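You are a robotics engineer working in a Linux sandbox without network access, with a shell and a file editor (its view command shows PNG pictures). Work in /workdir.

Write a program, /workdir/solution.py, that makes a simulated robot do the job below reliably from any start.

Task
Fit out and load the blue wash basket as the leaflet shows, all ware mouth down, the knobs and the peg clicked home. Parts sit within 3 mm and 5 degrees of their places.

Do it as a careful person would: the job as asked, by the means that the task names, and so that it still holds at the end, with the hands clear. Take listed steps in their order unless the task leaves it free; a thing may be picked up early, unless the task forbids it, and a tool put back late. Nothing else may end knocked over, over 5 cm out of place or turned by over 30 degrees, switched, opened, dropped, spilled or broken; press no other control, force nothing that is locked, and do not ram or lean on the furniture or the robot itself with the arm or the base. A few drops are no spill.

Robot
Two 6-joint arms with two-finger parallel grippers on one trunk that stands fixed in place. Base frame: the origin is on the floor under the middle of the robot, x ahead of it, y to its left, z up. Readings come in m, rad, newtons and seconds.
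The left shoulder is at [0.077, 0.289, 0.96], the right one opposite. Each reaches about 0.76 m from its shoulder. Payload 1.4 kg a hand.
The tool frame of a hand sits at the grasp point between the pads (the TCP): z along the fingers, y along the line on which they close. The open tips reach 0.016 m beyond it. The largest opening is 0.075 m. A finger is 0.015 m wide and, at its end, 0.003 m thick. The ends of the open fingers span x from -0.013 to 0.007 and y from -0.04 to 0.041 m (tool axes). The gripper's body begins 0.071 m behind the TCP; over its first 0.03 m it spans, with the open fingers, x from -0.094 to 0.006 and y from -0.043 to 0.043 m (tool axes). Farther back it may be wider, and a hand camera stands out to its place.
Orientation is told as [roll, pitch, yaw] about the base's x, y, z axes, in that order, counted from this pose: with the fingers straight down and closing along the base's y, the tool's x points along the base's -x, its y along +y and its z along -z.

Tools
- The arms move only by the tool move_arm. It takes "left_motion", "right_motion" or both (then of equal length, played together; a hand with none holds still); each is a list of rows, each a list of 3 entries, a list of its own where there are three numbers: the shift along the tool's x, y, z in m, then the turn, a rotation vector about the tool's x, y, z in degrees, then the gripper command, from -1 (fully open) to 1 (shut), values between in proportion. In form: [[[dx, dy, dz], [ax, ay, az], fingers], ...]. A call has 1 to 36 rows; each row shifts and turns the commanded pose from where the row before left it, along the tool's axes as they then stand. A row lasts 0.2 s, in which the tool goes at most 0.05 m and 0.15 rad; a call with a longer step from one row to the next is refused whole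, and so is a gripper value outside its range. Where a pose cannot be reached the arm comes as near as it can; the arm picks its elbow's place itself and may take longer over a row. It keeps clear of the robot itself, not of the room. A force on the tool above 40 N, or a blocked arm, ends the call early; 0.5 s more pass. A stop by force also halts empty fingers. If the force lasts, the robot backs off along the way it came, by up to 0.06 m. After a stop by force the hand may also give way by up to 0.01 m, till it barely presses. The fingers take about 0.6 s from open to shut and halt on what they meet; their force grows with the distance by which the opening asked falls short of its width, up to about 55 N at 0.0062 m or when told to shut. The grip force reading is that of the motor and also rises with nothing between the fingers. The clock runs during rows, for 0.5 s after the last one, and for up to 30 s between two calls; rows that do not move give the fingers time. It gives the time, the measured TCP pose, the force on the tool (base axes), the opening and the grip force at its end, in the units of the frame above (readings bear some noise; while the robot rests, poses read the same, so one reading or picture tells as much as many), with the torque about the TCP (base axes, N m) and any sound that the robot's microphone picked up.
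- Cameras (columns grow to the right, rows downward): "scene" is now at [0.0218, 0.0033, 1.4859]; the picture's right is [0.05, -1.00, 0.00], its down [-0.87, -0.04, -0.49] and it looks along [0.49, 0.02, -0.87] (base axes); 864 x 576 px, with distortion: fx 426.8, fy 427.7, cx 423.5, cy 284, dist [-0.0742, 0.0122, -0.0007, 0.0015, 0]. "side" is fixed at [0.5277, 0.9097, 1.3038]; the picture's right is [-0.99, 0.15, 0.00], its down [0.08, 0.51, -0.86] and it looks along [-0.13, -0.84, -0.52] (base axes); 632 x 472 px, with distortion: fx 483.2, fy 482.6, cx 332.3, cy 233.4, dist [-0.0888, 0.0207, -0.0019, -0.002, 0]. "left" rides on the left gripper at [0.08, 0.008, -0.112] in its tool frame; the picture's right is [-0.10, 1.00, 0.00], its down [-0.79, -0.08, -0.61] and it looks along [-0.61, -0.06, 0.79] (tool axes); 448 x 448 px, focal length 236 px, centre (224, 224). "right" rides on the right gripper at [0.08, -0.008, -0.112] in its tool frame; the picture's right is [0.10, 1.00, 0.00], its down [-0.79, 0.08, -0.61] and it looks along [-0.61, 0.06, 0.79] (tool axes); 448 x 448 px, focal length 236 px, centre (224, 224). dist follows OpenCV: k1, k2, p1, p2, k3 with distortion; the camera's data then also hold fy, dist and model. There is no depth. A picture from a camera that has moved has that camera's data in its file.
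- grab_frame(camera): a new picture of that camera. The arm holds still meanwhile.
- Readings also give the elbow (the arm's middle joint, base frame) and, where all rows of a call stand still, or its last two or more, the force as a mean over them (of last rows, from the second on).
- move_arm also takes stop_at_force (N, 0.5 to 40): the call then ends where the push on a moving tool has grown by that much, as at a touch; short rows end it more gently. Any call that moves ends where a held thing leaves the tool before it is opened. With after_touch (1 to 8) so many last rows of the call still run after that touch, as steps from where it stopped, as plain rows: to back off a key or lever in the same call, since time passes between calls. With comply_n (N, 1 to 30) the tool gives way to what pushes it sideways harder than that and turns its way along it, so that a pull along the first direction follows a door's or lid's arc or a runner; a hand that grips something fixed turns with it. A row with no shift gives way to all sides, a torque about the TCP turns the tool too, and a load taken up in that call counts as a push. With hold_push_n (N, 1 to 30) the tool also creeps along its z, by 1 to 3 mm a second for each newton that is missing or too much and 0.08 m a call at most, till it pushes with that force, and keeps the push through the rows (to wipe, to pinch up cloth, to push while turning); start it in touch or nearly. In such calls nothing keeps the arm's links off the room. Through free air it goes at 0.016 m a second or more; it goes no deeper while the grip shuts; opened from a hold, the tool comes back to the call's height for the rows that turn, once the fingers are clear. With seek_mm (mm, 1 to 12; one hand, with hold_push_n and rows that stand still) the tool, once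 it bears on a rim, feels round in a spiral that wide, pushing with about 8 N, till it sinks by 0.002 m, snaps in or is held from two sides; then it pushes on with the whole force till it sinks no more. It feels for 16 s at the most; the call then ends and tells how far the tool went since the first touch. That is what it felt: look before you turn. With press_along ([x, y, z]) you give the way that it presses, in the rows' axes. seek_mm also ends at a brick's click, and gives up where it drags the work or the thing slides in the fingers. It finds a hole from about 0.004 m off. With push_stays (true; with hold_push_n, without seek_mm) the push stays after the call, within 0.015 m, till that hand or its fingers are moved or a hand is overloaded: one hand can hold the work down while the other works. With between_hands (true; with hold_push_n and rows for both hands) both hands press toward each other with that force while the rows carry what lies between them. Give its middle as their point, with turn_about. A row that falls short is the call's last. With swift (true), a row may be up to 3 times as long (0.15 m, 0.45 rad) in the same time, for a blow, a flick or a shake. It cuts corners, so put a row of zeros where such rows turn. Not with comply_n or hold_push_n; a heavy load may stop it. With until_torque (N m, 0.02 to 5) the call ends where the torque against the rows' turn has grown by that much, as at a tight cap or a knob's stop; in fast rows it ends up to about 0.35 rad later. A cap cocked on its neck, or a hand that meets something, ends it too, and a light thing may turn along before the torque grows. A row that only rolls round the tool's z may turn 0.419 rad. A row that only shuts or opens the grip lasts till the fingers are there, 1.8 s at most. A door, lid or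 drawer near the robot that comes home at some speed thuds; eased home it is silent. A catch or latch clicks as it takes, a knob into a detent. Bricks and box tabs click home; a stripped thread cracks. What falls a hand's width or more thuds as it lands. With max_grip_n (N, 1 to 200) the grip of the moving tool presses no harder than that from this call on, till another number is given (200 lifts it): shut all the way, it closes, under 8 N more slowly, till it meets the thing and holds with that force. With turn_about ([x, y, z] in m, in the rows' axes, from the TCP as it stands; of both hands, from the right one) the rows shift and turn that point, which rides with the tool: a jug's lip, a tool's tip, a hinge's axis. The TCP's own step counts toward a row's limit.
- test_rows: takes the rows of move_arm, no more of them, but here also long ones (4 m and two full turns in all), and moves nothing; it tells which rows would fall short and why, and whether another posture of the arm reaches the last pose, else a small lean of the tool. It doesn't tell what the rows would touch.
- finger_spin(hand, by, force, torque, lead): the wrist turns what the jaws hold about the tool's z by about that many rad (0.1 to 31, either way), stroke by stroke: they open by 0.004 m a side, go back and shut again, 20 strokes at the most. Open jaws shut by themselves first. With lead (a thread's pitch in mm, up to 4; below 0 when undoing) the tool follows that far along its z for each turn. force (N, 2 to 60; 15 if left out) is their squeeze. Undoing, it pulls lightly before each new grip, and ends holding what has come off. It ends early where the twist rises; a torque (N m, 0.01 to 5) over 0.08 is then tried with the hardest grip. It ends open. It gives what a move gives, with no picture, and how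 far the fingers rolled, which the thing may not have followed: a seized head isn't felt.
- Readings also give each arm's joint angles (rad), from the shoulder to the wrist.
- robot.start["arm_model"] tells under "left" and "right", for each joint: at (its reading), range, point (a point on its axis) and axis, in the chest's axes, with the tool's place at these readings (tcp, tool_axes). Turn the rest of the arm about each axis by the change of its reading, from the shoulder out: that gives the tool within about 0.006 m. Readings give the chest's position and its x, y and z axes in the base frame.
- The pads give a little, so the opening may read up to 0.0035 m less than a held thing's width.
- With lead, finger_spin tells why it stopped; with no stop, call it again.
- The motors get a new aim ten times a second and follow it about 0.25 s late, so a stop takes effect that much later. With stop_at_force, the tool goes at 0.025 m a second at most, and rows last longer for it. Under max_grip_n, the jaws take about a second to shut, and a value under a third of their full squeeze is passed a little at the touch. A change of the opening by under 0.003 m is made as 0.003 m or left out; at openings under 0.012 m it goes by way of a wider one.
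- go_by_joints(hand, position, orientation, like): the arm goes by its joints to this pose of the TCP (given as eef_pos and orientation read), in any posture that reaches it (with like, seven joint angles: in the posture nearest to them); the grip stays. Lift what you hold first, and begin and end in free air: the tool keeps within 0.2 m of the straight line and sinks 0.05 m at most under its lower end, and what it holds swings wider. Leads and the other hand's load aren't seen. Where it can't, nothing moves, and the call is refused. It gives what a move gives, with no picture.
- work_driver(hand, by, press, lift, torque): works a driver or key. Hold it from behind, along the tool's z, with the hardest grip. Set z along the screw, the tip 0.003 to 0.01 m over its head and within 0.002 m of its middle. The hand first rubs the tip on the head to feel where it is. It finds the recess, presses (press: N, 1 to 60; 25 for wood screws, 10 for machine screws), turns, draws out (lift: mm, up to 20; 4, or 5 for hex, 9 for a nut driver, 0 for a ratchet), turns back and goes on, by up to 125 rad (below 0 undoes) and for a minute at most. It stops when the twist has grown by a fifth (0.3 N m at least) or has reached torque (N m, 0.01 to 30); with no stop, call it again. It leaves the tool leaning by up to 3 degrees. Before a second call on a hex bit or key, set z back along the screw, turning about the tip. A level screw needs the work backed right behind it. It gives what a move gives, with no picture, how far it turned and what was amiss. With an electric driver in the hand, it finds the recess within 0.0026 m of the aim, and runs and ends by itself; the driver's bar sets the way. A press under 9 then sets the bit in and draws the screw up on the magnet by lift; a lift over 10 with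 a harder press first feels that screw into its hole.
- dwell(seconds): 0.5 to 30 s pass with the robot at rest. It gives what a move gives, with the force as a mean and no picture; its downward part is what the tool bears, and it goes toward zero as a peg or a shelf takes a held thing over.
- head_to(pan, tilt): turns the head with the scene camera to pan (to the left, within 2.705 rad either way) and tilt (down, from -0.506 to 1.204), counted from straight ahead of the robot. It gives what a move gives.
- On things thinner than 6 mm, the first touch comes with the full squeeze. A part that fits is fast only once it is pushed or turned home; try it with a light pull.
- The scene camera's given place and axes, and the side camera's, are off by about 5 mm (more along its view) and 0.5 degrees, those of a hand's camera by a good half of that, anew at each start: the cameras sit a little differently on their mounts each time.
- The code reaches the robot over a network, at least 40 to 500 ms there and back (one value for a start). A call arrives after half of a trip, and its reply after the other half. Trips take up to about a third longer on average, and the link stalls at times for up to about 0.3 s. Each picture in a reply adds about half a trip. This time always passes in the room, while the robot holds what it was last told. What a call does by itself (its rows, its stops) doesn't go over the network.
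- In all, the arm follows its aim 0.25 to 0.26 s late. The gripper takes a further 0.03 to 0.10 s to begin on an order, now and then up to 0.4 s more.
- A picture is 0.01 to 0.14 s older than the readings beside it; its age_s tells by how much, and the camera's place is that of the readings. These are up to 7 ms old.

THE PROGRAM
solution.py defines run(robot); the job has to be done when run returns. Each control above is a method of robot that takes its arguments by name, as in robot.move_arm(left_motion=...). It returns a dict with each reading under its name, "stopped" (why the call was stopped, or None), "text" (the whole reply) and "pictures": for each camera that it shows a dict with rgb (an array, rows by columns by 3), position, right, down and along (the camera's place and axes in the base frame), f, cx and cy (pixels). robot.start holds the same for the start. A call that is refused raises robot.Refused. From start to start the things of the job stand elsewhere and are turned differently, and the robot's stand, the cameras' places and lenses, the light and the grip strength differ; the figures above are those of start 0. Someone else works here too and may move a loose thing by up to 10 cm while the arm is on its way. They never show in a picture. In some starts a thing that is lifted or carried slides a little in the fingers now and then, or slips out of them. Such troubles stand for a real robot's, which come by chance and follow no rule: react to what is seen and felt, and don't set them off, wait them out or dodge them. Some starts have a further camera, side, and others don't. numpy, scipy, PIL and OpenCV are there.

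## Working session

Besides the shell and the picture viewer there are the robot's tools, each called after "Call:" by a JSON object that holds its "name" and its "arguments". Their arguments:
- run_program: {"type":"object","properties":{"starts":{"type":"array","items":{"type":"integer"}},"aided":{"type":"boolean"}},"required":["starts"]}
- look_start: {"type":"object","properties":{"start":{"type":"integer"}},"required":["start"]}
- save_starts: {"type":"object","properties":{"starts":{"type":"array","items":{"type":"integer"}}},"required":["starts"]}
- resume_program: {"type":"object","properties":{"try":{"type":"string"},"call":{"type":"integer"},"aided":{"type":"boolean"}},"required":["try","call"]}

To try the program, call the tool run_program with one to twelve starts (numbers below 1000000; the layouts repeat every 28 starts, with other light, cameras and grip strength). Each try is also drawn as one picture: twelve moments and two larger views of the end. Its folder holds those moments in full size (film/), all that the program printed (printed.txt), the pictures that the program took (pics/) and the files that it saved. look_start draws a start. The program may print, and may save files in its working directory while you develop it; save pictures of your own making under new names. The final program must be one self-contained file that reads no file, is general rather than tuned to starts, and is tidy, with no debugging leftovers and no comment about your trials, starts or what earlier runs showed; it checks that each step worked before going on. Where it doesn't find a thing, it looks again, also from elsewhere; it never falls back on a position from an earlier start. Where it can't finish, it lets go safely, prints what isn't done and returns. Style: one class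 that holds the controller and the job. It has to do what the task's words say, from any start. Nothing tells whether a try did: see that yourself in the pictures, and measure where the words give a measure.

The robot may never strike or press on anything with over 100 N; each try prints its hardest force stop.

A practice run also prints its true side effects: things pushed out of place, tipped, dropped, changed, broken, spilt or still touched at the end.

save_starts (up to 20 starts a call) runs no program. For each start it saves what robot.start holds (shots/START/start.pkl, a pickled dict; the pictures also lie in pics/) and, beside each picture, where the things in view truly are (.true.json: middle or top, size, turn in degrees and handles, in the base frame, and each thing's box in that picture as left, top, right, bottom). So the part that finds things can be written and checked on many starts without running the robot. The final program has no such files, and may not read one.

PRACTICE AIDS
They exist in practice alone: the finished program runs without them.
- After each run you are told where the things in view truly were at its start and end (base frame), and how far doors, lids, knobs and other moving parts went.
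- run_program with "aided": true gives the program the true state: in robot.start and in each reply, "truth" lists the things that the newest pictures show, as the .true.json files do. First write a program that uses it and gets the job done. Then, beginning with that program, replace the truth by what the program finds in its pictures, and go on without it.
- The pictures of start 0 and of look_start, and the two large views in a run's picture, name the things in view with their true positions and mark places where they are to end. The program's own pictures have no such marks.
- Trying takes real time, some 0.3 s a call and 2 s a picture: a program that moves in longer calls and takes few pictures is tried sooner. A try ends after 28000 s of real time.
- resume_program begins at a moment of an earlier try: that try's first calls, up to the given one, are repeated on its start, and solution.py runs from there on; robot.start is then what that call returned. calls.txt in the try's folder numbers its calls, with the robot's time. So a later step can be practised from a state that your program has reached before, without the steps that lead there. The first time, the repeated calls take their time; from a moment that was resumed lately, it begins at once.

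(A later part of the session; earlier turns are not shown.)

```bash
cd /workdir && cat src/a_geom.py src/b_shape.py src/c_models.py
```

```text
"""Fits out and loads the wash basket: peg, dividers, ware mouth down, hold-down grid and lock knobs."""
from itertools import chain, count, product
from types import SimpleNamespace as Record

import cv2
import numpy as np
from scipy.spatial.transform import Rotation

# ---------------------------------------------------------------- poses

TABLE = 0.74
UP = np.array([0.0, 0.0, 1.0])
FINGERS_DOWN = np.diag([-1.0, 1.0, -1.0])
SIDE = {"left": 1, "right": -1}
OTHER = {"left": "right", "right": "left"}
rad = np.radians


def rx(a):
    return np.array([[1, 0, 0], [0, np.cos(a), -np.sin(a)], [0, np.sin(a), np.cos(a)]])


def ry(a):
    return np.array([[np.cos(a), 0, np.sin(a)], [0, 1, 0], [-np.sin(a), 0, np.cos(a)]])


def rz(a):
    return np.array([[np.cos(a), -np.sin(a), 0], [np.sin(a), np.cos(a), 0], [0, 0, 1]])


def pose(place=(0, 0, 0), turn=None):
    T = np.eye(4)
    T[:3, 3] = place
    if turn is not None:
        T[:3, :3] = turn
    return T


def inv(T):
    return pose(-T[:3, :3].T @ T[:3, 3], T[:3, :3].T)


def apply(T, points):
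    return np.asarray(points) @ T[:3, :3].T + T[:3, 3]


def shifted(T, by):
    return pose(T[:3, 3] + by, T[:3, :3])


def to_pose(x):
    return pose(x[:3], cv2.Rodrigues(np.array(x[3:], float))[0])


def to_vector(T):
    return np.r_[T[:3, 3], Rotation.from_matrix(T[:3, :3]).as_rotvec()]


def yaw_of(T):
    return np.arctan2(T[1, 0], T[0, 0])


def wrap(a, period=2 * np.pi):
    return (a + period / 2) % period - period / 2


def unit(v):
    return v / (np.linalg.norm(v, axis=-1, keepdims=True) + 1e-12)


def tool_axes(yaw, tilt=0.0):
    """Tool axes with the fingers down; a positive tilt lowers the camera's side."""
    return rz(yaw) @ ry(-tilt) @ FINGERS_DOWN


def level_path(a, b):
    """Poses that slide and turn from a to b on the table, in small steps."""
    shift, turn = (b - a)[:3, 3], wrap(yaw_of(b) - yaw_of(a))
    n = int(max(np.linalg.norm(shift) / 0.012, abs(turn) / 0.07) + 0.8)
    return [pose(a[:3, 3] + shift * (i + 1) / n, rz(yaw_of(a) + turn * (i + 1) / n)) for i in range(n)]


def spread_out(points, gap):
    kept = []
    for point in points:
        if all(np.linalg.norm(point - other) > gap for other in kept):
            kept.append(point)
    return kept


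# ---------------------------------------------------------------- arm kinematics

JOINT_LOW = np.array([-2.5, -1.53, 0.3, -1.535, 0.035, -2.059])
JOINT_HIGH = np.array([2.5, 2.059, 3.05, 1.535, 3.1, 2.059])
UPPER_ARM, FOREARM, WRIST = 0.264, np.array([0.245, 0, 0.06]), 0.074
WRIST_TO_TCP = np.array([-0.044, 0, -0.1663])


def links(hand, q):
    """The places of shoulder, elbow, wrist and wrist pivot, and the tool's pose."""
    s = SIDE[hand]
    plane = rz(-s * q[0])
    shoulder = np.array([0.06, 0.3 * s, 0.96]) + plane @ [0.02, 0, 0]
    elbow = shoulder + plane @ ry(q[1]) @ [0, 0, UPPER_ARM]
    wrist = elbow + plane @ ry(q[1] + q[2] - np.pi / 2) @ FOREARM
    turn = plane @ ry(q[1] + q[2] + q[3] - np.pi)
    pivot = wrist - WRIST * turn[:, 2]
    turn = turn @ rx(s * (q[4] - np.pi / 2)) @ rz(s * q[5])
    return shoulder, elbow, wrist, pivot, pose(pivot + turn @ WRIST_TO_TCP, turn @ FINGERS_DOWN)


def forward(hand, q):
    return links(hand, q)[-1]


def joint_path(a, b, step=0.085):
    """Joint angles from a to b, by that many rad a row at the most, easing out and in."""
    most = np.abs((b - a) * [1, 1, 0.8, 0.7, 0.7, 0.65]).max()
    n = int(most / step) + 1
    return [a + (b - a) * share for share in [0.3 / n, *np.arange(1, n) / n, 1 - 0.3 / n, 1]] if most > 0.002 else [b]


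def inverse(hand, T):
    """The six joint angles for a tool pose, or None when it is out of reach."""
    s = SIDE[hand]
    turn = T[:3, :3] @ FINGERS_DOWN
    w = T[:3, 3] - turn @ WRIST_TO_TCP - [0.06, 0.3 * s, 0.96]
    azimuth = np.arctan2(w[1], w[0])
    M = rz(-azimuth) @ turn
    pitch = np.arctan2(M[0, 2], M[2, 2])
    r, z = np.hypot(w[0], w[1]) - 0.02 + WRIST * np.sin(pitch), w[2] + WRIST * np.cos(pitch)
    fore = np.linalg.norm(FOREARM)
    cosine = (r * r + z * z - UPPER_ARM**2 - fore**2) / (2 * UPPER_ARM * fore)
    if abs(cosine) > 1:
        return None
    bend = np.arccos(cosine)
    shoulder = np.arctan2(r, z) - np.arctan2(fore * np.sin(bend), UPPER_ARM + fore * cosine)
    elbow = bend + np.arctan2(FOREARM[2], FOREARM[0])
    return np.array([-s * azimuth, shoulder, elbow, pitch + np.pi - shoulder - elbow,
                     np.pi / 2 - s * np.arcsin(np.clip(M[1, 2], -1, 1)), s * np.arctan2(M[1, 0], M[1, 1])])


# ---------------------------------------------------------------- shapes
# A box is (x0, x1, y0, y1, z0, z1), a round is (x, y, z0, z1, r0, r1) and an
# edge point is (place, tangent, outward direction), all in the thing's frame.


def line_edges(a, b, outward, n):
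    a, b = np.array(a, float), np.array(b, float)
    t = (np.arange(n)[:, None] + 0.5) / n
    return np.c_[a + t * (b - a), np.tile(unit(b - a), (n, 1)), np.tile(outward, (n, 1))]


def frame_edges(x0, x1, y0, y1, z, nx, ny, sign=1):
    return np.vstack([line_edges([x0, y0, z], [x1, y0, z], [0, -sign, 0], nx),
                      line_edges([x0, y1, z], [x1, y1, z], [0, sign, 0], nx),
                      line_edges([x0, y0, z], [x0, y1, z], [-sign, 0, 0], ny),
                      line_edges([x1, y0, z], [x1, y1, z], [sign, 0, 0], ny)])


def circle(n):
    a = np.arange(n) * 2 * np.pi / n
    return np.c_[np.cos(a), np.sin(a), 0 * a]


def box_corners(b):
    return np.array([[x, y, z] for x in b[:2] for y in b[2:4] for z in b[4:]], float)


def round_corners(r, n=40):
    return np.vstack([circle(n) * r[4] + [r[0], r[1], r[2]], circle(n) * r[5] + [r[0], r[1], r[3]]])


def shape(colour, boxes=(), rounds=(), hulls=None, edges=()):
    if hulls is None:
        hulls = [box_corners(b) for b in boxes] + [round_corners(r) for r in rounds]
    return Record(colour=colour, boxes=np.array(boxes, float).reshape(-1, 6), hulls=hulls,
                  rounds=np.array(rounds, float).reshape(-1, 6), edges=np.vstack([np.zeros((0, 9)), *edges]))


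def surface(form):
    """Points all over a shape."""
    boxes = [list(product(*(np.linspace(a, b, int((b - a) / 0.022) + 2) for a, b in zip(box[::2], box[1::2]))))
             for box in form.boxes]
    return np.vstack(boxes + [round_corners(r, 8) for r in form.rounds])


def hidden(eye, points, solids):
    """Which of the points cannot be seen from the eye because one of the (shape, pose) is between."""
    out = np.zeros(len(points), bool)
    for form, T in solids:
        p = apply(inv(T), points)
        d = apply(inv(T), eye) - p + 1e-9
        near = 0.001 / np.linalg.norm(d, axis=1)
        for b in form.boxes:
            t0, t1 = (b[0::2] - p) / d, (b[1::2] - p) / d
            out |= np.minimum(np.maximum(t0, t1).min(1), 1) > np.maximum(np.minimum(t0, t1).max(1), 0) + near
        for x, y, z0, z1, r0, r1 in form.rounds:
            t0, t1, o = (z0 - p[:, 2]) / d[:, 2], (z1 - p[:, 2]) / d[:, 2], p[:, :2] - [x, y]
            a = (d[:, :2] ** 2).sum(1)
            mid = -(o * d[:, :2]).sum(1) / a
            half = np.sqrt(np.maximum(mid**2 - ((o * o).sum(1) - max(r0, r1) ** 2) / a, 0))
            out |= (np.minimum(np.minimum(np.maximum(t0, t1), mid + half), 1)
                    > np.maximum(np.maximum(np.minimum(t0, t1), mid - half), 0) + near)
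    return out


def gaps(spheres, solids):
    """For each set of spheres (x, y, z, radius), how far it stays from the solids."""
    return (distance(spheres[..., :3].reshape(-1, 3), solids).reshape(spheres.shape[:2]) - spheres[..., 3]).min(1)


def sphere_gaps(spheres, others):
    """For each set of spheres, how far it stays from the other spheres."""
    apart = np.linalg.norm(spheres[:, :, None, :3] - others[:, :3], axis=-1)
    return (apart - spheres[:, :, None, 3] - others[:, 3]).min((1, 2))


def distance(points, solids):
    """The distance of each point from the nearest of the (shape, pose); negative inside."""
    out = np.full(len(points), 1.0)
    for form, T in solids:
        p = apply(inv(T), points)
        for b in form.boxes:
            d = np.maximum(b[0::2] - p, p - b[1::2])
            out = np.minimum(out, np.linalg.norm(np.maximum(d, 0), axis=1) + np.minimum(d.max(1), 0))
        for x, y, z0, z1, r0, r1 in form.rounds:
            side = np.hypot(p[:, 0] - x, p[:, 1] - y) - np.interp(p[:, 2], [z0, z1], [r0, r1])
            end = np.maximum(z0 - p[:, 2], p[:, 2] - z1)
            out = np.minimum(out, np.hypot(np.maximum(side, 0), np.maximum(end, 0))
                             + np.minimum(np.maximum(side, end), 0))
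    return out


# ---------------------------------------------------------------- the hand

CAMERA_IN_TOOL = {
    hand: pose([0.0801, 0.0079 * s, -0.1119 - 0.0007 * s], Rotation.from_matrix(
        [[-0.0976 * s, -0.7871, -0.6091], [0.9952, -0.0772 * s, -0.0597 * s], [0, -0.612, 0.7908]]).as_matrix())
    for hand, s in SIDE.items()}
FULL_OPENING = 0.075
PAD = np.array([-0.0005, 0, 0.009])
# Sections of a finger from the tip up: z, x of the back edge, x of the front edge, thickness.
FINGER = [(0.0169, 0.0035, 0.0036, 0.0034), (0.007, -0.0126, 0.0055, 0.0037), (-0.003, -0.0213, 0.0055, 0.0055),
          (-0.013, -0.0292, 0.0055, 0.0074), (-0.03, -0.043, 0.0055, 0.0148), (-0.061, -0.0716, 0.0055, 0.0275)]


def finger_hulls(opening):
    sections = []
    for z, back, front, thickness in FINGER:
        gap = 0.04 * max(0, 0.007 - z)
        sections.append(np.array([[back, gap, z], [front, thickness, z], [min(front, 0.004), gap, z]]))
    return [(np.vstack(pair) + [0, opening / 2, 0]) * [1, s, 1]
            for s in (1, -1) for pair in zip(sections, sections[1:])]


FINGER_SPHERES = 54


def hand_spheres(hand, opening):
    """Spheres (x, y, z, radius) that stand for the fingers, the gripper's body and the camera."""
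    table, spheres = np.array(FINGER[::-1]), []
    for z in (0.016, 0.012, 0.007, 0, -0.008, -0.016, -0.026, -0.04, -0.055):
        back, front, thickness = (np.interp(z, table[:, 0], table[:, i]) for i in (1, 2, 3))
        spheres += [(x, s * (opening / 2 + y), z, 0.001) for s in (1, -1)
                    for x, y in ((back, 0.001), (front, 0.001), (front, thickness))]
    spheres += [(x, y, -0.083, 0.016) for x in (-0.082, -0.044, -0.006) for y in (-0.032, 0, 0.032)]
    spheres += [(-0.044, 0, z, 0.036) for z in (-0.115, -0.15, -0.18)]
    spheres += [(x, 0, -0.125, 0.015) for x in (0.01, 0.035, 0.06)] + [(0.088, 0.008 * SIDE[hand], -0.128, 0.018)]
    return np.array(spheres)


def arm_spheres(hand, q):
    """Spheres round the wrist's motors and the forearm, in the base frame."""
    _, elbow, wrist, pivot, T = links(hand, q)
    outward = rz(-SIDE[hand] * q[5]).T @ [1, 0, 0] @ (T[:3, :3] @ FINGERS_DOWN).T
    return np.array([[*wrist, 0.05], [*(wrist + elbow) / 2, 0.055], [*(pivot + 0.06 * outward), 0.04],
                     [*(pivot + 0.06 * outward + 0.6 * (wrist - pivot)), 0.04]])


# ---------------------------------------------------------------- the things
# The basket's frame lies on the table under its middle, x toward a handle, the socket at -y.

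FLOOR, RIM, HANDLE_TOP, STUD_TOP = 0.0075, 0.0455, 0.0785, 0.099
INNER, OUTER, POST, HOLE_PITCH = 0.0975, 0.1015, 0.1115, 0.01322
WALLS = [(INNER, OUTER, -OUTER, OUTER, 0, RIM), (-OUTER, -INNER, -OUTER, OUTER, 0, RIM),
         (-OUTER, OUTER, INNER, OUTER, 0, RIM), (-OUTER, OUTER, -OUTER, -INNER, 0, RIM)]
HANDLES = [(0.1017, 0.1213, -0.04, 0.04, 0, HANDLE_TOP), (-0.1213, -0.1017, -0.04, 0.04, 0, HANDLE_TOP)]
BASKET = shape(
    "blue", WALLS + HANDLES + [(-INNER, INNER, -INNER, INNER, 0, FLOOR)],
    [(POST, 0, 0, STUD_TOP, 0.004, 0.004), (-POST, 0, 0, STUD_TOP, 0.004, 0.004), (0, -POST, 0, RIM, 0.01, 0.01)],
    [box_corners(b) for b in HANDLES + [(-OUTER, OUTER, -OUTER, OUTER, 0.0035, RIM)]],
    [frame_edges(x - 0.0038, x + 0.0038, y - 0.0038, y + 0.0038, FLOOR, 1, 1, -1)
     for x in np.arange(-7, 8) * HOLE_PITCH for y in np.arange(-7, 8) * HOLE_PITCH])
BASKET_TOP_EDGES = np.vstack([frame_edges(-OUTER, OUTER, -OUTER, OUTER, RIM, 40, 40),
                              frame_edges(-INNER, INNER, -INNER, INNER, RIM, 40, 40, -1)]
                             + [frame_edges(*b[:4], HANDLE_TOP, 5, 16) for b in HANDLES])
BASKET_FOOT = np.vstack([frame_edges(*b[:4], 0.004, n, n)[:, :3] for b, n in zip([(-OUTER, OUTER) * 2] + HANDLES, (16, 5, 5))]
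                        + [box_corners((-OUTER, OUTER, -OUTER, OUTER, 0.004, 0.004)), 0.01 * circle(8) + [0, -POST, 0.004]])

# The trays' frames lie on the table under the middle of the ware and of the dividers.
TRAY_TOP, WARE_PITCH = 0.008, 0.083
WARE_TRAY = shape("white", [(-0.198, 0.126, -0.126, 0.126, 0, TRAY_TOP)])
RACK_TRAY = shape("white", [(-0.073, 0.256, -0.13, 0.13, 0, TRAY_TOP)])
PEG_HOLDER = shape("white", rounds=[(-0.164, -0.085, 0, 0.023, 0.01, 0.01)])
RAILS = shape("white", [(-0.06, 0.06, y - 0.008, y + 0.008, 0, 0.02) for y in (-0.073, 0.073)])

# Room that the hands keep out of: the table, the robot's stand and, from the ware tray, the leaflet and the wall.
TABLE_TOP = (shape("grey", [(0, 2, -2, 2, 0, TABLE)]), np.eye(4))
STAND = (shape("grey", [(-0.4, 0.2, -0.6, 0.6, 0, 0.905)]), np.eye(4))
BACKDROP = shape("grey", [(0.135, 0.5, -0.15, 0.45, 0, 0.3), (-0.6, 0.5, -0.6, -0.33, 0, 0.8)])

# A part's frame lies in its middle (the peg's in the middle of its head), z up as it is to end.
CELL = 0.065


def turned_shape(colour, heights, radii, middle):
    return shape(colour, rounds=[(0, 0, z0 - middle, z1 - middle, r0, r1)
                                 for z0, z1, r0, r1 in zip(heights, heights[1:], radii, radii[1:])])


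def divider_shape(colour, slots):
    """A plate with two slots in its upper (slots = 1) or lower edge."""
    def plate(corners):
        return np.array([[x, y, z * slots] for x, z in corners for y in (-0.0015, 0.0015)])

    hulls = [plate([(-0.095, -0.019), (0.095, -0.019), (0.097, -0.017), (-0.097, -0.017), (0.097, 0), (-0.097, 0)])]
    for a, b in ((-0.097, -0.0347), (-0.0305, 0.0305), (0.0347, 0.097)):
        hulls.append(plate([(a, -0.01), (b, -0.01), (a, 0.014), (b, 0.014), (a + 0.0025, 0.019), (b - 0.0025, 0.019)]))
    return shape(colour, [(-0.097, 0.097, -0.0015, 0.0015, -0.019, 0.019)], hulls=hulls)


GRID_PITCH = np.array([0.0195, 0.0214])
GRID_HOLES = [frame_edges(x - 0.0072, x + 0.0072, y - 0.0081, y + 0.0081, -0.009, 2, 2, -1)
              for x in np.arange(-4.5, 5) * GRID_PITCH[0] for y in np.arange(-3.5, 4) * GRID_PITCH[1]]
GRID_BORDER = [line_edges([a * x0, b * y0, -0.009], [a * x1, b * y1, -0.009], [a * ox, b * oy, 0], n)
               for a in (1, -1) for b in (1, -1)
               for x0, y0, x1, y1, ox, oy, n in ((0, 0.088, 0.1, 0.088, 0, 1, 16), (0.1, 0.035, 0.1, 0.088, 1, 0, 9),
                                                 (0.1, 0.035, 0.1225, 0.035, 0, 1, 5),
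                                                 (0.1225, 0, 0.1225, 0.035, 1, 0, 8))]
GRID_SHAPE = shape("grey", [(-0.1, 0.1, -0.088, 0.088, -0.013, -0.009), (-0.1225, 0.1225, -0.035, 0.035, -0.013, -0.009),
                            (-0.03, 0.03, -0.006, 0.006, -0.009, 0.013)], edges=GRID_HOLES + GRID_BORDER)


def grasp(height, tilt, along=0.0, yaw=0.0):
    """The tool's pose in a part's frame, with the pads at that height and so far along it toward the camera."""
    return pose(turn=rz(yaw)) @ pose([-along, 0, height], tool_axes(0, rad(tilt))) @ pose(-PAD)


def make_kind(name, form, grip_at, width, squeeze, entry, places, turn=0.0):
    """A sort of part: where and how hard it is gripped, and how far above its place it starts to engage."""
    corners, is_round = np.vstack(form.hulls), len(form.rounds) > 0
    if is_round:
        tilts = [-135, -120, -105, -90, -75, -62, -52, -47, -43, -35, -20, -10, 0,
                 10, 18, 25, 31, 36, 40, 43, 46, 52, 56, 60, 64, 75, 90, 105, 120, 135]
        grasps = [(grasp(grip_at * np.sign(90 - abs(tilt)), tilt), width) for tilt in tilts]
        low, high = corners[:, 2].min(), corners[:, 2].max()
        grasps += [(pose([0, 0, (low + high) / 2], rx(s * np.pi / 2)) @ grasp(0, 0), high - low) for s in (1, -1)]
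    else:
        along = 0.02 if width < 0.005 else 0.0
        grasps = [(grasp(grip_at, tilt, along), width) for tilt in (-10, 0, 10, 18, 25, 31, 36, 40)]
        if form is GRID_SHAPE:
            grasps += [(grasp(grip_at, tilt, yaw=np.pi / 2), 0.06) for tilt in (0, 10, 18, 25, 31, 36, 40)]
    below = -corners[:, 2].min()
    feet = np.array([[x, 0, -below] for x in ([0] if is_round else corners[:, 0].max() * np.array([-1, 1]))])
    return Record(name=name, form=form, corners=corners, below=below, feet=feet, surface=surface(form),
                  round=is_round,
                  grasps=grasps, spins=np.array([pose(turn=rz(rad(a))) for a in range(0, 360, 10 if is_round else 180)]),
                  leeway=0.011 if width < 0.025 else 0.014, squeeze=squeeze, entry=entry, places=[pose([x, y, z + below], rz(turn)) for x, y, z in places])


def ware_row(y):
    return [(x, y, FLOOR) for x in (-CELL, 0, CELL)]


PEG = make_kind("peg", turned_shape("purple", [0, 0.002, 0.015, 0.0151, 0.032, 0.035],
                                    [0.0025, 0.004, 0.004, 0.01, 0.01, 0.008], 0.025),
                0.001, 0.02, 40, 0.015, [(0, -POST, RIM - 0.015)])
LOWER = make_kind("lower divider", divider_shape("orange", 1), 0.009, 0.003, 20, 0.038,
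                  [(0, CELL / 2, FLOOR), (0, -CELL / 2, FLOOR)])
UPPER = make_kind("upper divider", divider_shape("yellow", -1), 0.009, 0.003, 20, 0.038,
                  [(-CELL / 2, 0, FLOOR), (CELL / 2, 0, FLOOR)], np.pi / 2)
SAUCE_POT = make_kind("sauce pot", turned_shape("steel", [0, 0.003, 0.058, 0.062], [0.0262, 0.0246, 0.0201, 0.018], 0.031),
                      0.018, 0.042, 14, 0.038, ware_row(CELL))
TASTING_CUP = make_kind("tasting cup", turned_shape("red", [0, 0.064, 0.066], [0.0241, 0.0182, 0.0174], 0.033),
                        0.019, 0.039, 12, 0.038, ware_row(0))
MILK_POT = make_kind("milk pot", turned_shape("green", [0, 0.008, 0.02, 0.04, 0.056, 0.061],
                                              [0.0243, 0.0213, 0.0223, 0.0225, 0.0216, 0.0181], 0.0305),
                     0.017, 0.044, 14, 0.038, ware_row(-CELL))
GRID = make_kind("grid", GRID_SHAPE, 0.003, 0.012, 45, STUD_TOP - HANDLE_TOP, [(0, 0, HANDLE_TOP)])
KNOB = make_kind("knob", turned_shape("dark", [0, 0.015, 0.018, 0.02], [0.0114, 0.0114, 0.0104, 0.006], 0.01),
                 0.0025, 0.022, 45, STUD_TOP - HANDLE_TOP - 0.004,
                 [(-POST, 0, HANDLE_TOP + 0.004), (POST, 0, HANDLE_TOP + 0.004)])
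WARE, DIVIDERS = (SAUCE_POT, TASTING_CUP, MILK_POT), (LOWER, UPPER)
STEPS = (PEG, *DIVIDERS, *WARE, GRID, KNOB)


def misplacement(kind, T, place):
    """How far a part at T is shifted and turned from a place, whichever way round it may be."""
    turn = min(np.linalg.norm(to_vector(inv(place @ spin) @ T)[3:]) for spin in kind.spins)
    return np.linalg.norm((T - place)[:3, 3]), np.arccos(np.clip(T[:3, 2] @ place[:3, 2], -1, 1)) if kind.round else turn
```

```bash
cd /workdir && cat src/d_vision.py src/e_find.py
```

```text
# ---------------------------------------------------------------- pictures

CONTRAST = {"blue": (-1, 0, 1), "orange": (1, -0.8, -0.2), "yellow": (0, 1, -1), "red": (1, -1, 0),
            "green": (-1, 1, 0), "purple": (0.5, -1, 0.5), "dark": (-0.33, -0.34, -0.33), "white": (0.5, 0.5, 0)}
HUES = {"blue": (205, 240), "orange": (11, 32), "yellow": (36, 62), "red": (-12, 10), "green": (105, 165),
        "purple": (262, 315)}


def make_view(picture):
    """A picture as a white-balanced pinhole view, with the camera's pose as it was read."""
    rgb, f = picture["rgb"].astype(np.float32), picture["f"]
    K = np.array([[f, 0, picture["cx"] - 0.5], [0, f, picture["cy"] - 0.5], [0, 0, 1]])
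    valid = np.ones(rgb.shape[:2], np.uint8)
    if "dist" in picture:
        lens = K.copy()
        lens[1, 1] = picture.get("fy", f)
        maps = cv2.initUndistortRectifyMap(lens, np.array(picture["dist"]), None, K, rgb.shape[1::-1], cv2.CV_32FC1)
        rgb = cv2.remap(rgb, *maps, cv2.INTER_CUBIC).clip(0, 255)
    valid[:2], valid[-2:], valid[:, :2], valid[:, -2:] = 0, 0, 0, 0
    some = rgb[::6, ::6].reshape(-1, 3)
    grey = some[(some.min(1) > 0.7 * some.max(1)) & (some.min(1) > 60) & (some.max(1) < 240)]
    if len(grey) > 50:
        rgb /= np.median(grey / grey.mean(1, keepdims=True), axis=0).astype(np.float32)
    axes = Rotation.from_matrix(np.array([picture[k] for k in ("right", "down", "along")]).T).as_matrix()
    return Record(rgb=rgb, f=f, centre=K[:2, 2], T=pose(picture["position"], axes), valid=valid, cache={})


def project(view, T, points):
    """The pixels of points given in the frame T."""
    p = apply(inv(view.T) @ T, points)
    return view.centre + view.f * p[..., :2] / np.maximum(p[..., 2:], 0.01)


def on_plane(view, pixels, z):
    """Where the rays through the pixels meet the level plane at height z."""
    xy = (np.asarray(pixels, float) - view.centre) / view.f
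    rays = np.concatenate([xy, np.ones_like(xy[..., :1])], -1) @ view.T[:3, :3].T
    return view.T[:3, 3] + rays * (z - view.T[2, 3]) / np.minimum(rays[..., 2:], -1e-3)


def sample(image, pixels, border=cv2.BORDER_REPLICATE):
    flat = pixels.reshape(-1, 2).astype(np.float32)
    padded = np.vstack([flat, np.zeros((256 - len(flat) % 256, 2), np.float32)]).reshape(-1, 256, 2)
    values = cv2.remap(image, padded, None, cv2.INTER_LINEAR, borderMode=border)
    return values.reshape((-1,) + image.shape[2:])[:len(flat)].reshape(pixels.shape[:-1] + image.shape[2:])


def is_valid(view, pixels):
    return sample(view.valid, pixels, cv2.BORDER_CONSTANT) > 0


def contrast(view, colour):
    """A picture in which things of that colour are bright; for steel and grey, all three channels."""
    if colour not in view.cache:
        image = view.rgb @ np.float32(CONTRAST[colour]) if colour in CONTRAST else view.rgb
        view.cache[colour] = cv2.GaussianBlur(image, (0, 0), 0.6)
    return view.cache[colour]


def colour_mask(view, colour):
    if "hsv" not in view.cache:
        view.cache["hsv"] = cv2.cvtColor(cv2.GaussianBlur(view.rgb, (0, 0), 0.7), cv2.COLOR_RGB2HSV)
    hue, saturation, value = cv2.split(view.cache["hsv"])
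    coloured = (saturation > 0.42) & (saturation * value > 16)
    if colour in HUES:
        low, high = HUES[colour]
        return (coloured & ((hue - low) % 360 < high - low)).astype(np.uint8)
    if colour != "dark":
        return (~coloured).astype(np.uint8)
    size = int(0.045 * view.f / (view.T[2, 3] - TABLE)) | 1
    around = cv2.morphologyEx(cv2.blur(value, (5, 5)), cv2.MORPH_CLOSE, np.ones((size, size)))
    return (~coloured & (value < 0.6 * around) & (value < 0.6 * np.percentile(value[::8, ::8], 85))).astype(np.uint8)


def fill_hull(image, pixels, value):
    hull = cv2.convexHull(np.clip(pixels, -2000, 3000).astype(np.float32))
    cv2.fillConvexPoly(image, np.round(hull * 16).astype(np.int32), value, cv2.LINE_8, 4)


def without(view, hulls, T, border=1):
    """The view with the silhouette of those convex pieces left out."""
    covered = np.zeros_like(view.valid)
    for corners in hulls:
        if apply(inv(view.T) @ T, corners)[:, 2].min() > 0.01:
            fill_hull(covered, project(view, T, corners), 1)
    return Record(**{**vars(view), "valid": view.valid * (1 - cv2.dilate(covered, np.ones((3, 3)), iterations=border))})


def without_spheres(view, spheres):
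    valid = view.valid.copy()
    for (x, y, z), radius in zip(apply(inv(view.T), spheres[:, :3]), spheres[:, 3]):
        if z > 0.05:
            cv2.circle(valid, (view.centre + view.f * np.array([x, y]) / z).astype(int), int(view.f * radius / z) + 1, 0, -1)
    return Record(**{**vars(view), "valid": valid})


def outline(view, hulls, T, spacing=4.0):
    """Points on the silhouette of a union of convex pieces, and its outward normals in the picture."""
    rings = []
    for corners in hulls:
        pixels = project(view, T, corners)
        order = cv2.convexHull(pixels.astype(np.float32), returnPoints=False)[:, 0]
        step = np.roll(pixels[order], -1, 0) - pixels[order]
        rings.append((corners[order], pixels[order], step, unit(np.c_[step[:, 1], -step[:, 0]])))
    points, normals = [], []
    for ring in rings:
        corners, pixels, step, normal = ring
        run = np.r_[0, np.cumsum(np.linalg.norm(step, axis=1) + 1e-9)]
        at = np.linspace(0, run[-1], int(np.clip(run[-1] / spacing, 24, 300)), endpoint=False)
        i = np.searchsorted(run, at, "right") - 1
        t = ((at - run[i]) / (run[i + 1] - run[i]))[:, None]
        beyond = pixels[i] + t * step[i] + 0.4 * normal[i]
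        free = np.ones(len(at), bool)
        for other in rings:
            if other is not ring:
                free &= (beyond @ other[3].T - (other[1] * other[3]).sum(1)).max(1) > 0
        points.append((corners[i] + t * (np.roll(corners, -1, 0)[i] - corners[i]))[free])
        normals.append(normal[i][free])
    return np.vstack(points), np.vstack(normals)


def edge_normals(view, edges, T):
    pixels = project(view, T, edges[:, :3])
    along = project(view, T, edges[:, :3] + 1e-4 * edges[:, 3:6]) - pixels
    outward = project(view, T, edges[:, :3] + 1e-4 * edges[:, 6:]) - pixels
    normals = unit(np.c_[along[:, 1], -along[:, 0]])
    return edges[:, :3], normals * np.sign((normals * outward).sum(1))[:, None]


def find_edges(view, image, pixels, normals, reach):
    """How far along each normal the image falls (or, in colour, changes) most steeply, and how steeply."""
    step = max(0.5, reach / 16)
    s = np.arange(-reach - 2 * step, reach + 2.1 * step, step)
    line = pixels[:, None] + s[:, None] * normals[:, None]
    values = sample(image, line)
    fall = values[:, :-2] - values[:, 2:]
    if image.ndim == 3:
        fall = np.linalg.norm(fall, axis=2)
    fall, s = fall * is_valid(view, line)[:, 1:-1], s[1:-1]
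    peaks = (fall[:, 1:-1] >= fall[:, :-2]) & (fall[:, 1:-1] > fall[:, 2:])
    k = (fall[:, 1:-1] * peaks * np.exp(-0.5 * (s[1:-1] / reach) ** 2)).argmax(1) + 1
    i = np.arange(len(k))
    a, b, c = fall[i, k - 1], fall[i, k], fall[i, k + 1]
    between = np.clip(0.5 * (a - c) / np.minimum(a - 2 * b + c, -1e-6), -1, 1)
    return s[k] + step * between, np.maximum(b, 0) * peaks[i, k - 1]


def doubt(shift, turn, T=None):
    """A pose's covariance from its spread along and about its own axes or, with T, those that T is given in."""
    axes = np.eye(6) if T is None else np.kron(np.eye(2), T[:3, :3].T)
    return axes @ np.diag(np.r_[np.ones(3) * shift, np.ones(3) * turn] ** 2) @ axes.T


def fit_edges(view, image, model, T, covariance, reaches, solids=(), prior=None, strong=20.0):
    """Moves the pose T till the model's edge points lie on the image's edges.

    model(T) gives the points and their normals; the covariance tells how far the pose may lie from the prior.
    Blur makes things look a little swollen or shrunk, so that is fitted too. The result holds the pose,
    the information that the image gave, and the share of the edges found.
    """
    prior, weight, swell = T if prior is None else prior, np.linalg.inv(covariance), 0.0
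    result = Record(T=T, score=0.0, count=0, information=np.zeros((6, 6)))
    for reach in reaches:
        points, normals = model(T)
        pixels = project(view, T, points)
        seen = is_valid(view, pixels) & (apply(inv(view.T) @ T, points)[:, 2] > 0.02)
        seen[seen] = ~hidden(view.T[:3, 3], apply(T, points[seen]), solids)
        if seen.sum() < 8:
            return result
        points, normals, pixels = points[seen], normals[seen], pixels[seen]
        offset, strength = find_edges(view, image, pixels, normals, reach)
        target, trust = pixels + offset[:, None] * normals, np.clip(strength / strong, 0, 1) ** 2
        noise = 0.35 + 0.12 * reach
        for scale in (4 * noise, 2 * noise, noise, noise):
            C = inv(view.T) @ T
            p = apply(C, points)
            error = ((target - project(view, T, points)) * normals).sum(1)
            g = np.c_[normals, -(normals * p[:, :2]).sum(1) / p[:, 2]] * view.f / p[:, 2:] @ C[:3, :3]
            J = np.c_[g, np.cross(points, g)]
            w = trust / (1 + ((error - swell) / scale) ** 2) ** 2 / noise**2 * min(0.5, 150 / len(points))
            share = w / (w.sum() + 1 / 0.4**2)
            weighted = (J - share @ J) * w[:, None]
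            information = J.T @ weighted
            step = np.linalg.solve(information + weight, weighted.T @ error - weight @ to_vector(inv(prior) @ T))
            T, swell = T @ to_pose(step), share @ (error - J @ step)
        found = np.sqrt(trust) * np.exp(-0.5 * ((error - np.clip(swell, -0.5, 0.5)) / (1.5 * noise)) ** 2)
        result = Record(T=T, score=found.mean(), count=found.sum(), information=information,
                        pixels=pixels, normals=normals, found=found, swell=swell)
    return result


def visible_edges(view, edges, form):
    """A model for fit_edges: those of the edges that the thing itself does not hide."""
    def model(T):
        return edge_normals(view, edges[~hidden(view.T[:3, 3], apply(T, edges[:, :3]), [(form, T)])], T)
    return model


def fit_basket(view, T, covariance, solids=(), coarse=False):
    """The basket's pose from its silhouette (if coarse), then its rim and handles, then the floor's holes."""
    start = T
    if coarse:
        size = int(0.016 * view.f / np.linalg.norm(view.T[:3, 3] - T[:3, 3])) | 1
        mask = cv2.morphologyEx(colour_mask(view, "blue"), cv2.MORPH_CLOSE,
                                cv2.getStructuringElement(cv2.MORPH_ELLIPSE, (size, size)))
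        T = fit_edges(view, cv2.GaussianBlur(100 * mask.astype(np.float32), (0, 0), size / 10),
                      lambda T: outline(view, BASKET.hulls, T), T, covariance,
                      [3 * size, 2 * size, size, 0.6 * size, 0.3 * size + 1], solids).T
    image = contrast(view, "blue")
    rim = fit_edges(view, image, visible_edges(view, BASKET_TOP_EDGES, BASKET), T, covariance, [7, 5, 3], solids, start)
    fit = fit_edges(view, image, visible_edges(view, np.vstack([BASKET.edges, BASKET_TOP_EDGES]), BASKET), rim.T,
                    covariance, [4, 3, 2, 2], solids, start)
    fit.rim = rim.score
    return fit


def find_basket(view, like=None):
    """The basket's pose from the scene camera, or None. Which way round it is goes by the socket, or is like that."""
    mask = cv2.morphologyEx(colour_mask(view, "blue"), cv2.MORPH_CLOSE, np.ones((5, 5)))
    n, _, stats, middles = cv2.connectedComponentsWithStats(mask)
    fits = []
    for i in 1 + np.argsort(-stats[1:, 4])[:2]:
        if stats[i, 4] > 1500:
            middle = on_plane(view, middles[i], TABLE + 0.025)
            fits += [fit_basket(view, pose([*middle[:2], TABLE], rz(turn)),
                                doubt([0.03, 0.03, 0.002], [0.004, 0.004, 0.4]), coarse=True)
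                     for turn in rad(np.arange(0, 180, 18))]
    best = max(fits, key=lambda fit: fit.count, default=None)
    if best is None or best.score < 0.15:
        return None
    T = pose([*best.T[:2, 3], TABLE], rz(yaw_of(best.T)))
    right_way = socket_evidence(view, best.T) > 0 if like is None else T[:3, 0] @ like[:3, 0] > 0
    return T if right_way else T @ pose(turn=rz(np.pi))


def socket_evidence(view, T):
    """Above zero when the white ring with its dark hole shows where the pose puts it, not opposite."""
    image, values = contrast(view, "white"), []
    for y in (-POST, POST):
        middles = np.array([[dx, y + dy, RIM] for dx in (-0.002, 0, 0.002) for dy in (-0.002, 0, 0.002)])
        ring = sample(image, project(view, T, middles[:, None] + 0.0075 * circle(12)))
        hole = sample(image, project(view, T, middles[:, None] + 0.002 * circle(4))).mean(1)
        values.append((np.percentile(ring, 20, axis=1) - hole).max())
    return values[0] - values[1]


def attitudes(kind, fallen):
    """The ways in which a part can rest on a level surface: as it is to end and, if fallen, others."""
    if not kind.round:
        turns = [rz(a) for a in rad(np.arange(0, 180, 3))]
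        return turns + [turn @ rx(np.pi / 2) for turn in turns] * fallen
    return [np.eye(3)] + ([rx(np.pi)] + [rz(a) @ ry(np.pi / 2) for a in rad(np.arange(0, 360, 20))]) * fallen


def resting_height(kind, turn):
    if kind is PEG and abs(turn[2, 2]) < 0.8:
        return 0.01
    return -(kind.corners @ turn[2]).min()


def scan(view, kind, turns, support, allowed):
    """Slides the part's silhouette over the picture; gives (score, pose) for its best places, best first."""
    mask = colour_mask(view, kind.form.colour)
    soft = cv2.GaussianBlur(mask.astype(np.float32), (0, 0), 0.7)
    pixel = (view.T[2, 3] - TABLE) / view.f
    stride = max(1, int(0.003 / pixel + 0.5)) if kind.form.colour != "steel" else max(2, int(0.003 / pixel))
    spots = np.argwhere((cv2.dilate(mask, np.ones((3, 3))) * view.valid)[::stride, ::stride])[:, ::-1] * float(stride)
    spots = spots[allowed(on_plane(view, spots, TABLE + TRAY_TOP + kind.below))]
    tiles, found = (spots // 48) @ [1, 100], []
    for tile in np.unique(tiles):
        at = spots[tiles == tile]
        ground = support(on_plane(view, at.mean(0), TABLE + TRAY_TOP + kind.below))
        for turn in turns:
            z = ground + resting_height(kind, turn)
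            T = pose(on_plane(view, at.mean(0), z), turn)
            points, normals = outline(view, kind.form.hulls, T, 0.008 / pixel)
            rim = (project(view, T, points) - at.mean(0))[::1 + len(points) // 60]
            step = normals[::1 + len(points) // 60] * max(1.0, 0.7 * stride)
            inner, outer = at[:, None] + rim - step, at[:, None] + rim + step
            seen = is_valid(view, outer)
            if kind.form.colour == "steel":
                image = contrast(view, "steel")
                edge = np.minimum(np.linalg.norm(sample(image, inner) - sample(image, outer), axis=2) / 40, 1)
                edge *= sample(soft, inner)
            else:
                edge = sample(soft, inner) - sample(soft, outer)
            body = sample(soft, at[:, None] + 0.6 * rim)
            score = (edge * seen).sum(1) / (seen.sum(1) + 0.2 * (~seen).sum(1)) * (0.3 + 0.7 * body.mean(1))
            for i in np.argsort(-score)[:1 if len(turns) > 2 else 4]:
                found.append((score[i], pose(on_plane(view, at[i], z), turn)))
    return sorted(found, key=lambda f: -f[0])


def fit_part(view, kind, T, covariance, reach, solids=()):
    """Refines a part's pose from up to reach pixels away."""
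    reaches, colour = [r for r in (24, 16, 11, 7, 4.5) if r <= reach] + [3], kind.form.colour
    fit = Record(T=T)
    if kind is GRID:
        edges = kind.form.edges
        for stage in (reaches, [3, 2, 2]):
            bars = edges[:, :3] - 0.0025 * edges[:, 6:]
            pixels = project(view, fit.T, bars)
            pixels = pixels[is_valid(view, pixels) & ~hidden(view.T[:3, 3], apply(fit.T, bars), solids)]
            grey = np.median(sample(view.rgb, pixels), axis=0) if len(pixels) else 0
            image = -np.sqrt(((contrast(view, "grey") - grey) ** 2).sum(2) + 25)
            fit = fit_edges(view, image, visible_edges(view, edges, kind.form), fit.T, covariance, stage, solids, T, 14)
    else:
        for stage, image in ((reaches, colour), ([2.5, 2], "steel" if kind in WARE else colour)):
            fit = fit_edges(view, contrast(view, image), lambda T: outline(view, kind.form.hulls, T, 2.5), fit.T,
                            covariance, stage, solids, T, 14)
        if fit.count:
            inside = fit.pixels - fit.normals * (3 if kind.round else 1.2) * min(1, 0.3 / (view.T[2, 3] - TABLE) + 0.2)
            inside = inside[is_valid(view, inside)]
            fit.score *= min(1, 1.4 * sample(colour_mask(view, colour), inside).sum() / max(1, len(inside)))
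    fit.covariance = np.linalg.inv(np.linalg.inv(covariance) + fit.information)
    return fit


def track_part(view, kind, T, covariance, loose, solids=()):
    """The best fit near the expected pose or, when that is not a clear one, as far off as loose allows."""
    fit = fit_part(view, kind, T, covariance, 7, solids)
    for reach, share in ((11, 0.25), (24, 1)):
        if fit.score < 0.75:
            other = fit_part(view, kind, T, covariance + share * loose, reach, solids)
            fit = other if other.score > 1.1 * fit.score + 0.02 else fit
    return fit


def find_part(view, kind, support, allowed, known=(), fallen=False):
    """Fits of a part of that kind that rests where allowed says and is none of the known solids, best first."""
    colour, height = kind.form.colour, view.T[2, 3] - TABLE
    for form, T in known:
        if form.colour == colour or colour not in HUES and form.colour in ("grey", "dark", "steel"):
            view = without(view, form.hulls, T)
    guesses = scan_grid(view, allowed) if kind is GRID else scan(view, kind, attitudes(kind, fallen), support, allowed)
    fits, tried, lean = [], [], 0.25 if fallen and height < 0.4 else 0.02
    for score, T in guesses:
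        if len(tried) > 4 + 8 * fallen or score < 0.2:
            break
        if all(np.linalg.norm(T[:3, 3] - other[:3, 3]) > 0.012 or T[:3, 2] @ other[:3, 2] < 0.85 for other in tried):
            tried.append(T)
            fit = fit_part(view, kind, T, doubt([0.006, 0.006, 0.003], [lean, lean, 0.2], T), 3 + 1.2 / height, known)
            fit.rank = fit.score * score
            fits.append(fit)
    return sorted((fit for fit in fits if fit.score > 0.3), key=lambda fit: -fit.rank)


def scan_grid(view, allowed):
    """Matches the grid's pattern of edges with a view of the table from above; gives (score, pose)."""
    cell, z = 0.002, TABLE + TRAY_TOP + 0.004
    ground = np.stack(np.meshgrid(np.arange(0.1, 1.0, cell), np.arange(-0.45, 0.85, cell), [z], indexing="ij"), -1)[:, :, 0]
    wanted = allowed(ground.reshape(-1, 3)).reshape(ground.shape[:2])
    pixels = project(view, np.eye(4), ground)
    top = sample(contrast(view, "white"), pixels)
    energy = np.sqrt(np.hypot(cv2.Sobel(top, -1, 1, 0, ksize=1), cv2.Sobel(top, -1, 0, 1, ksize=1)))
    energy *= sample(colour_mask(view, "grey") * view.valid, pixels, cv2.BORDER_CONSTANT)
    edges, found = GRID_SHAPE.edges, []
    marks = np.vstack([edges[:, :3] + t * edges[:, 3:6] for t in (-0.003, -0.001, 0.001, 0.003)])
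    for angle in rad(np.arange(0, 180, 3)):
        template = np.zeros((151, 151), np.float32)
        template[tuple(np.round((marks @ rz(angle).T)[:, :2] / cell + 75).astype(int).T)] = 1
        match = cv2.matchTemplate(energy, cv2.GaussianBlur(template, (0, 0), 0.7), cv2.TM_CCOEFF_NORMED)
        match *= wanted[75:-75, 75:-75] * (match == cv2.dilate(match, np.ones((7, 7))))
        for i in np.argsort(-match, axis=None)[:3]:
            row, column = np.unravel_index(i, match.shape)
            found.append((match[row, column], pose(ground[row + 75, column + 75] + 0.009 * UP, rz(angle))))
    return sorted(found, key=lambda f: -f[0])
```

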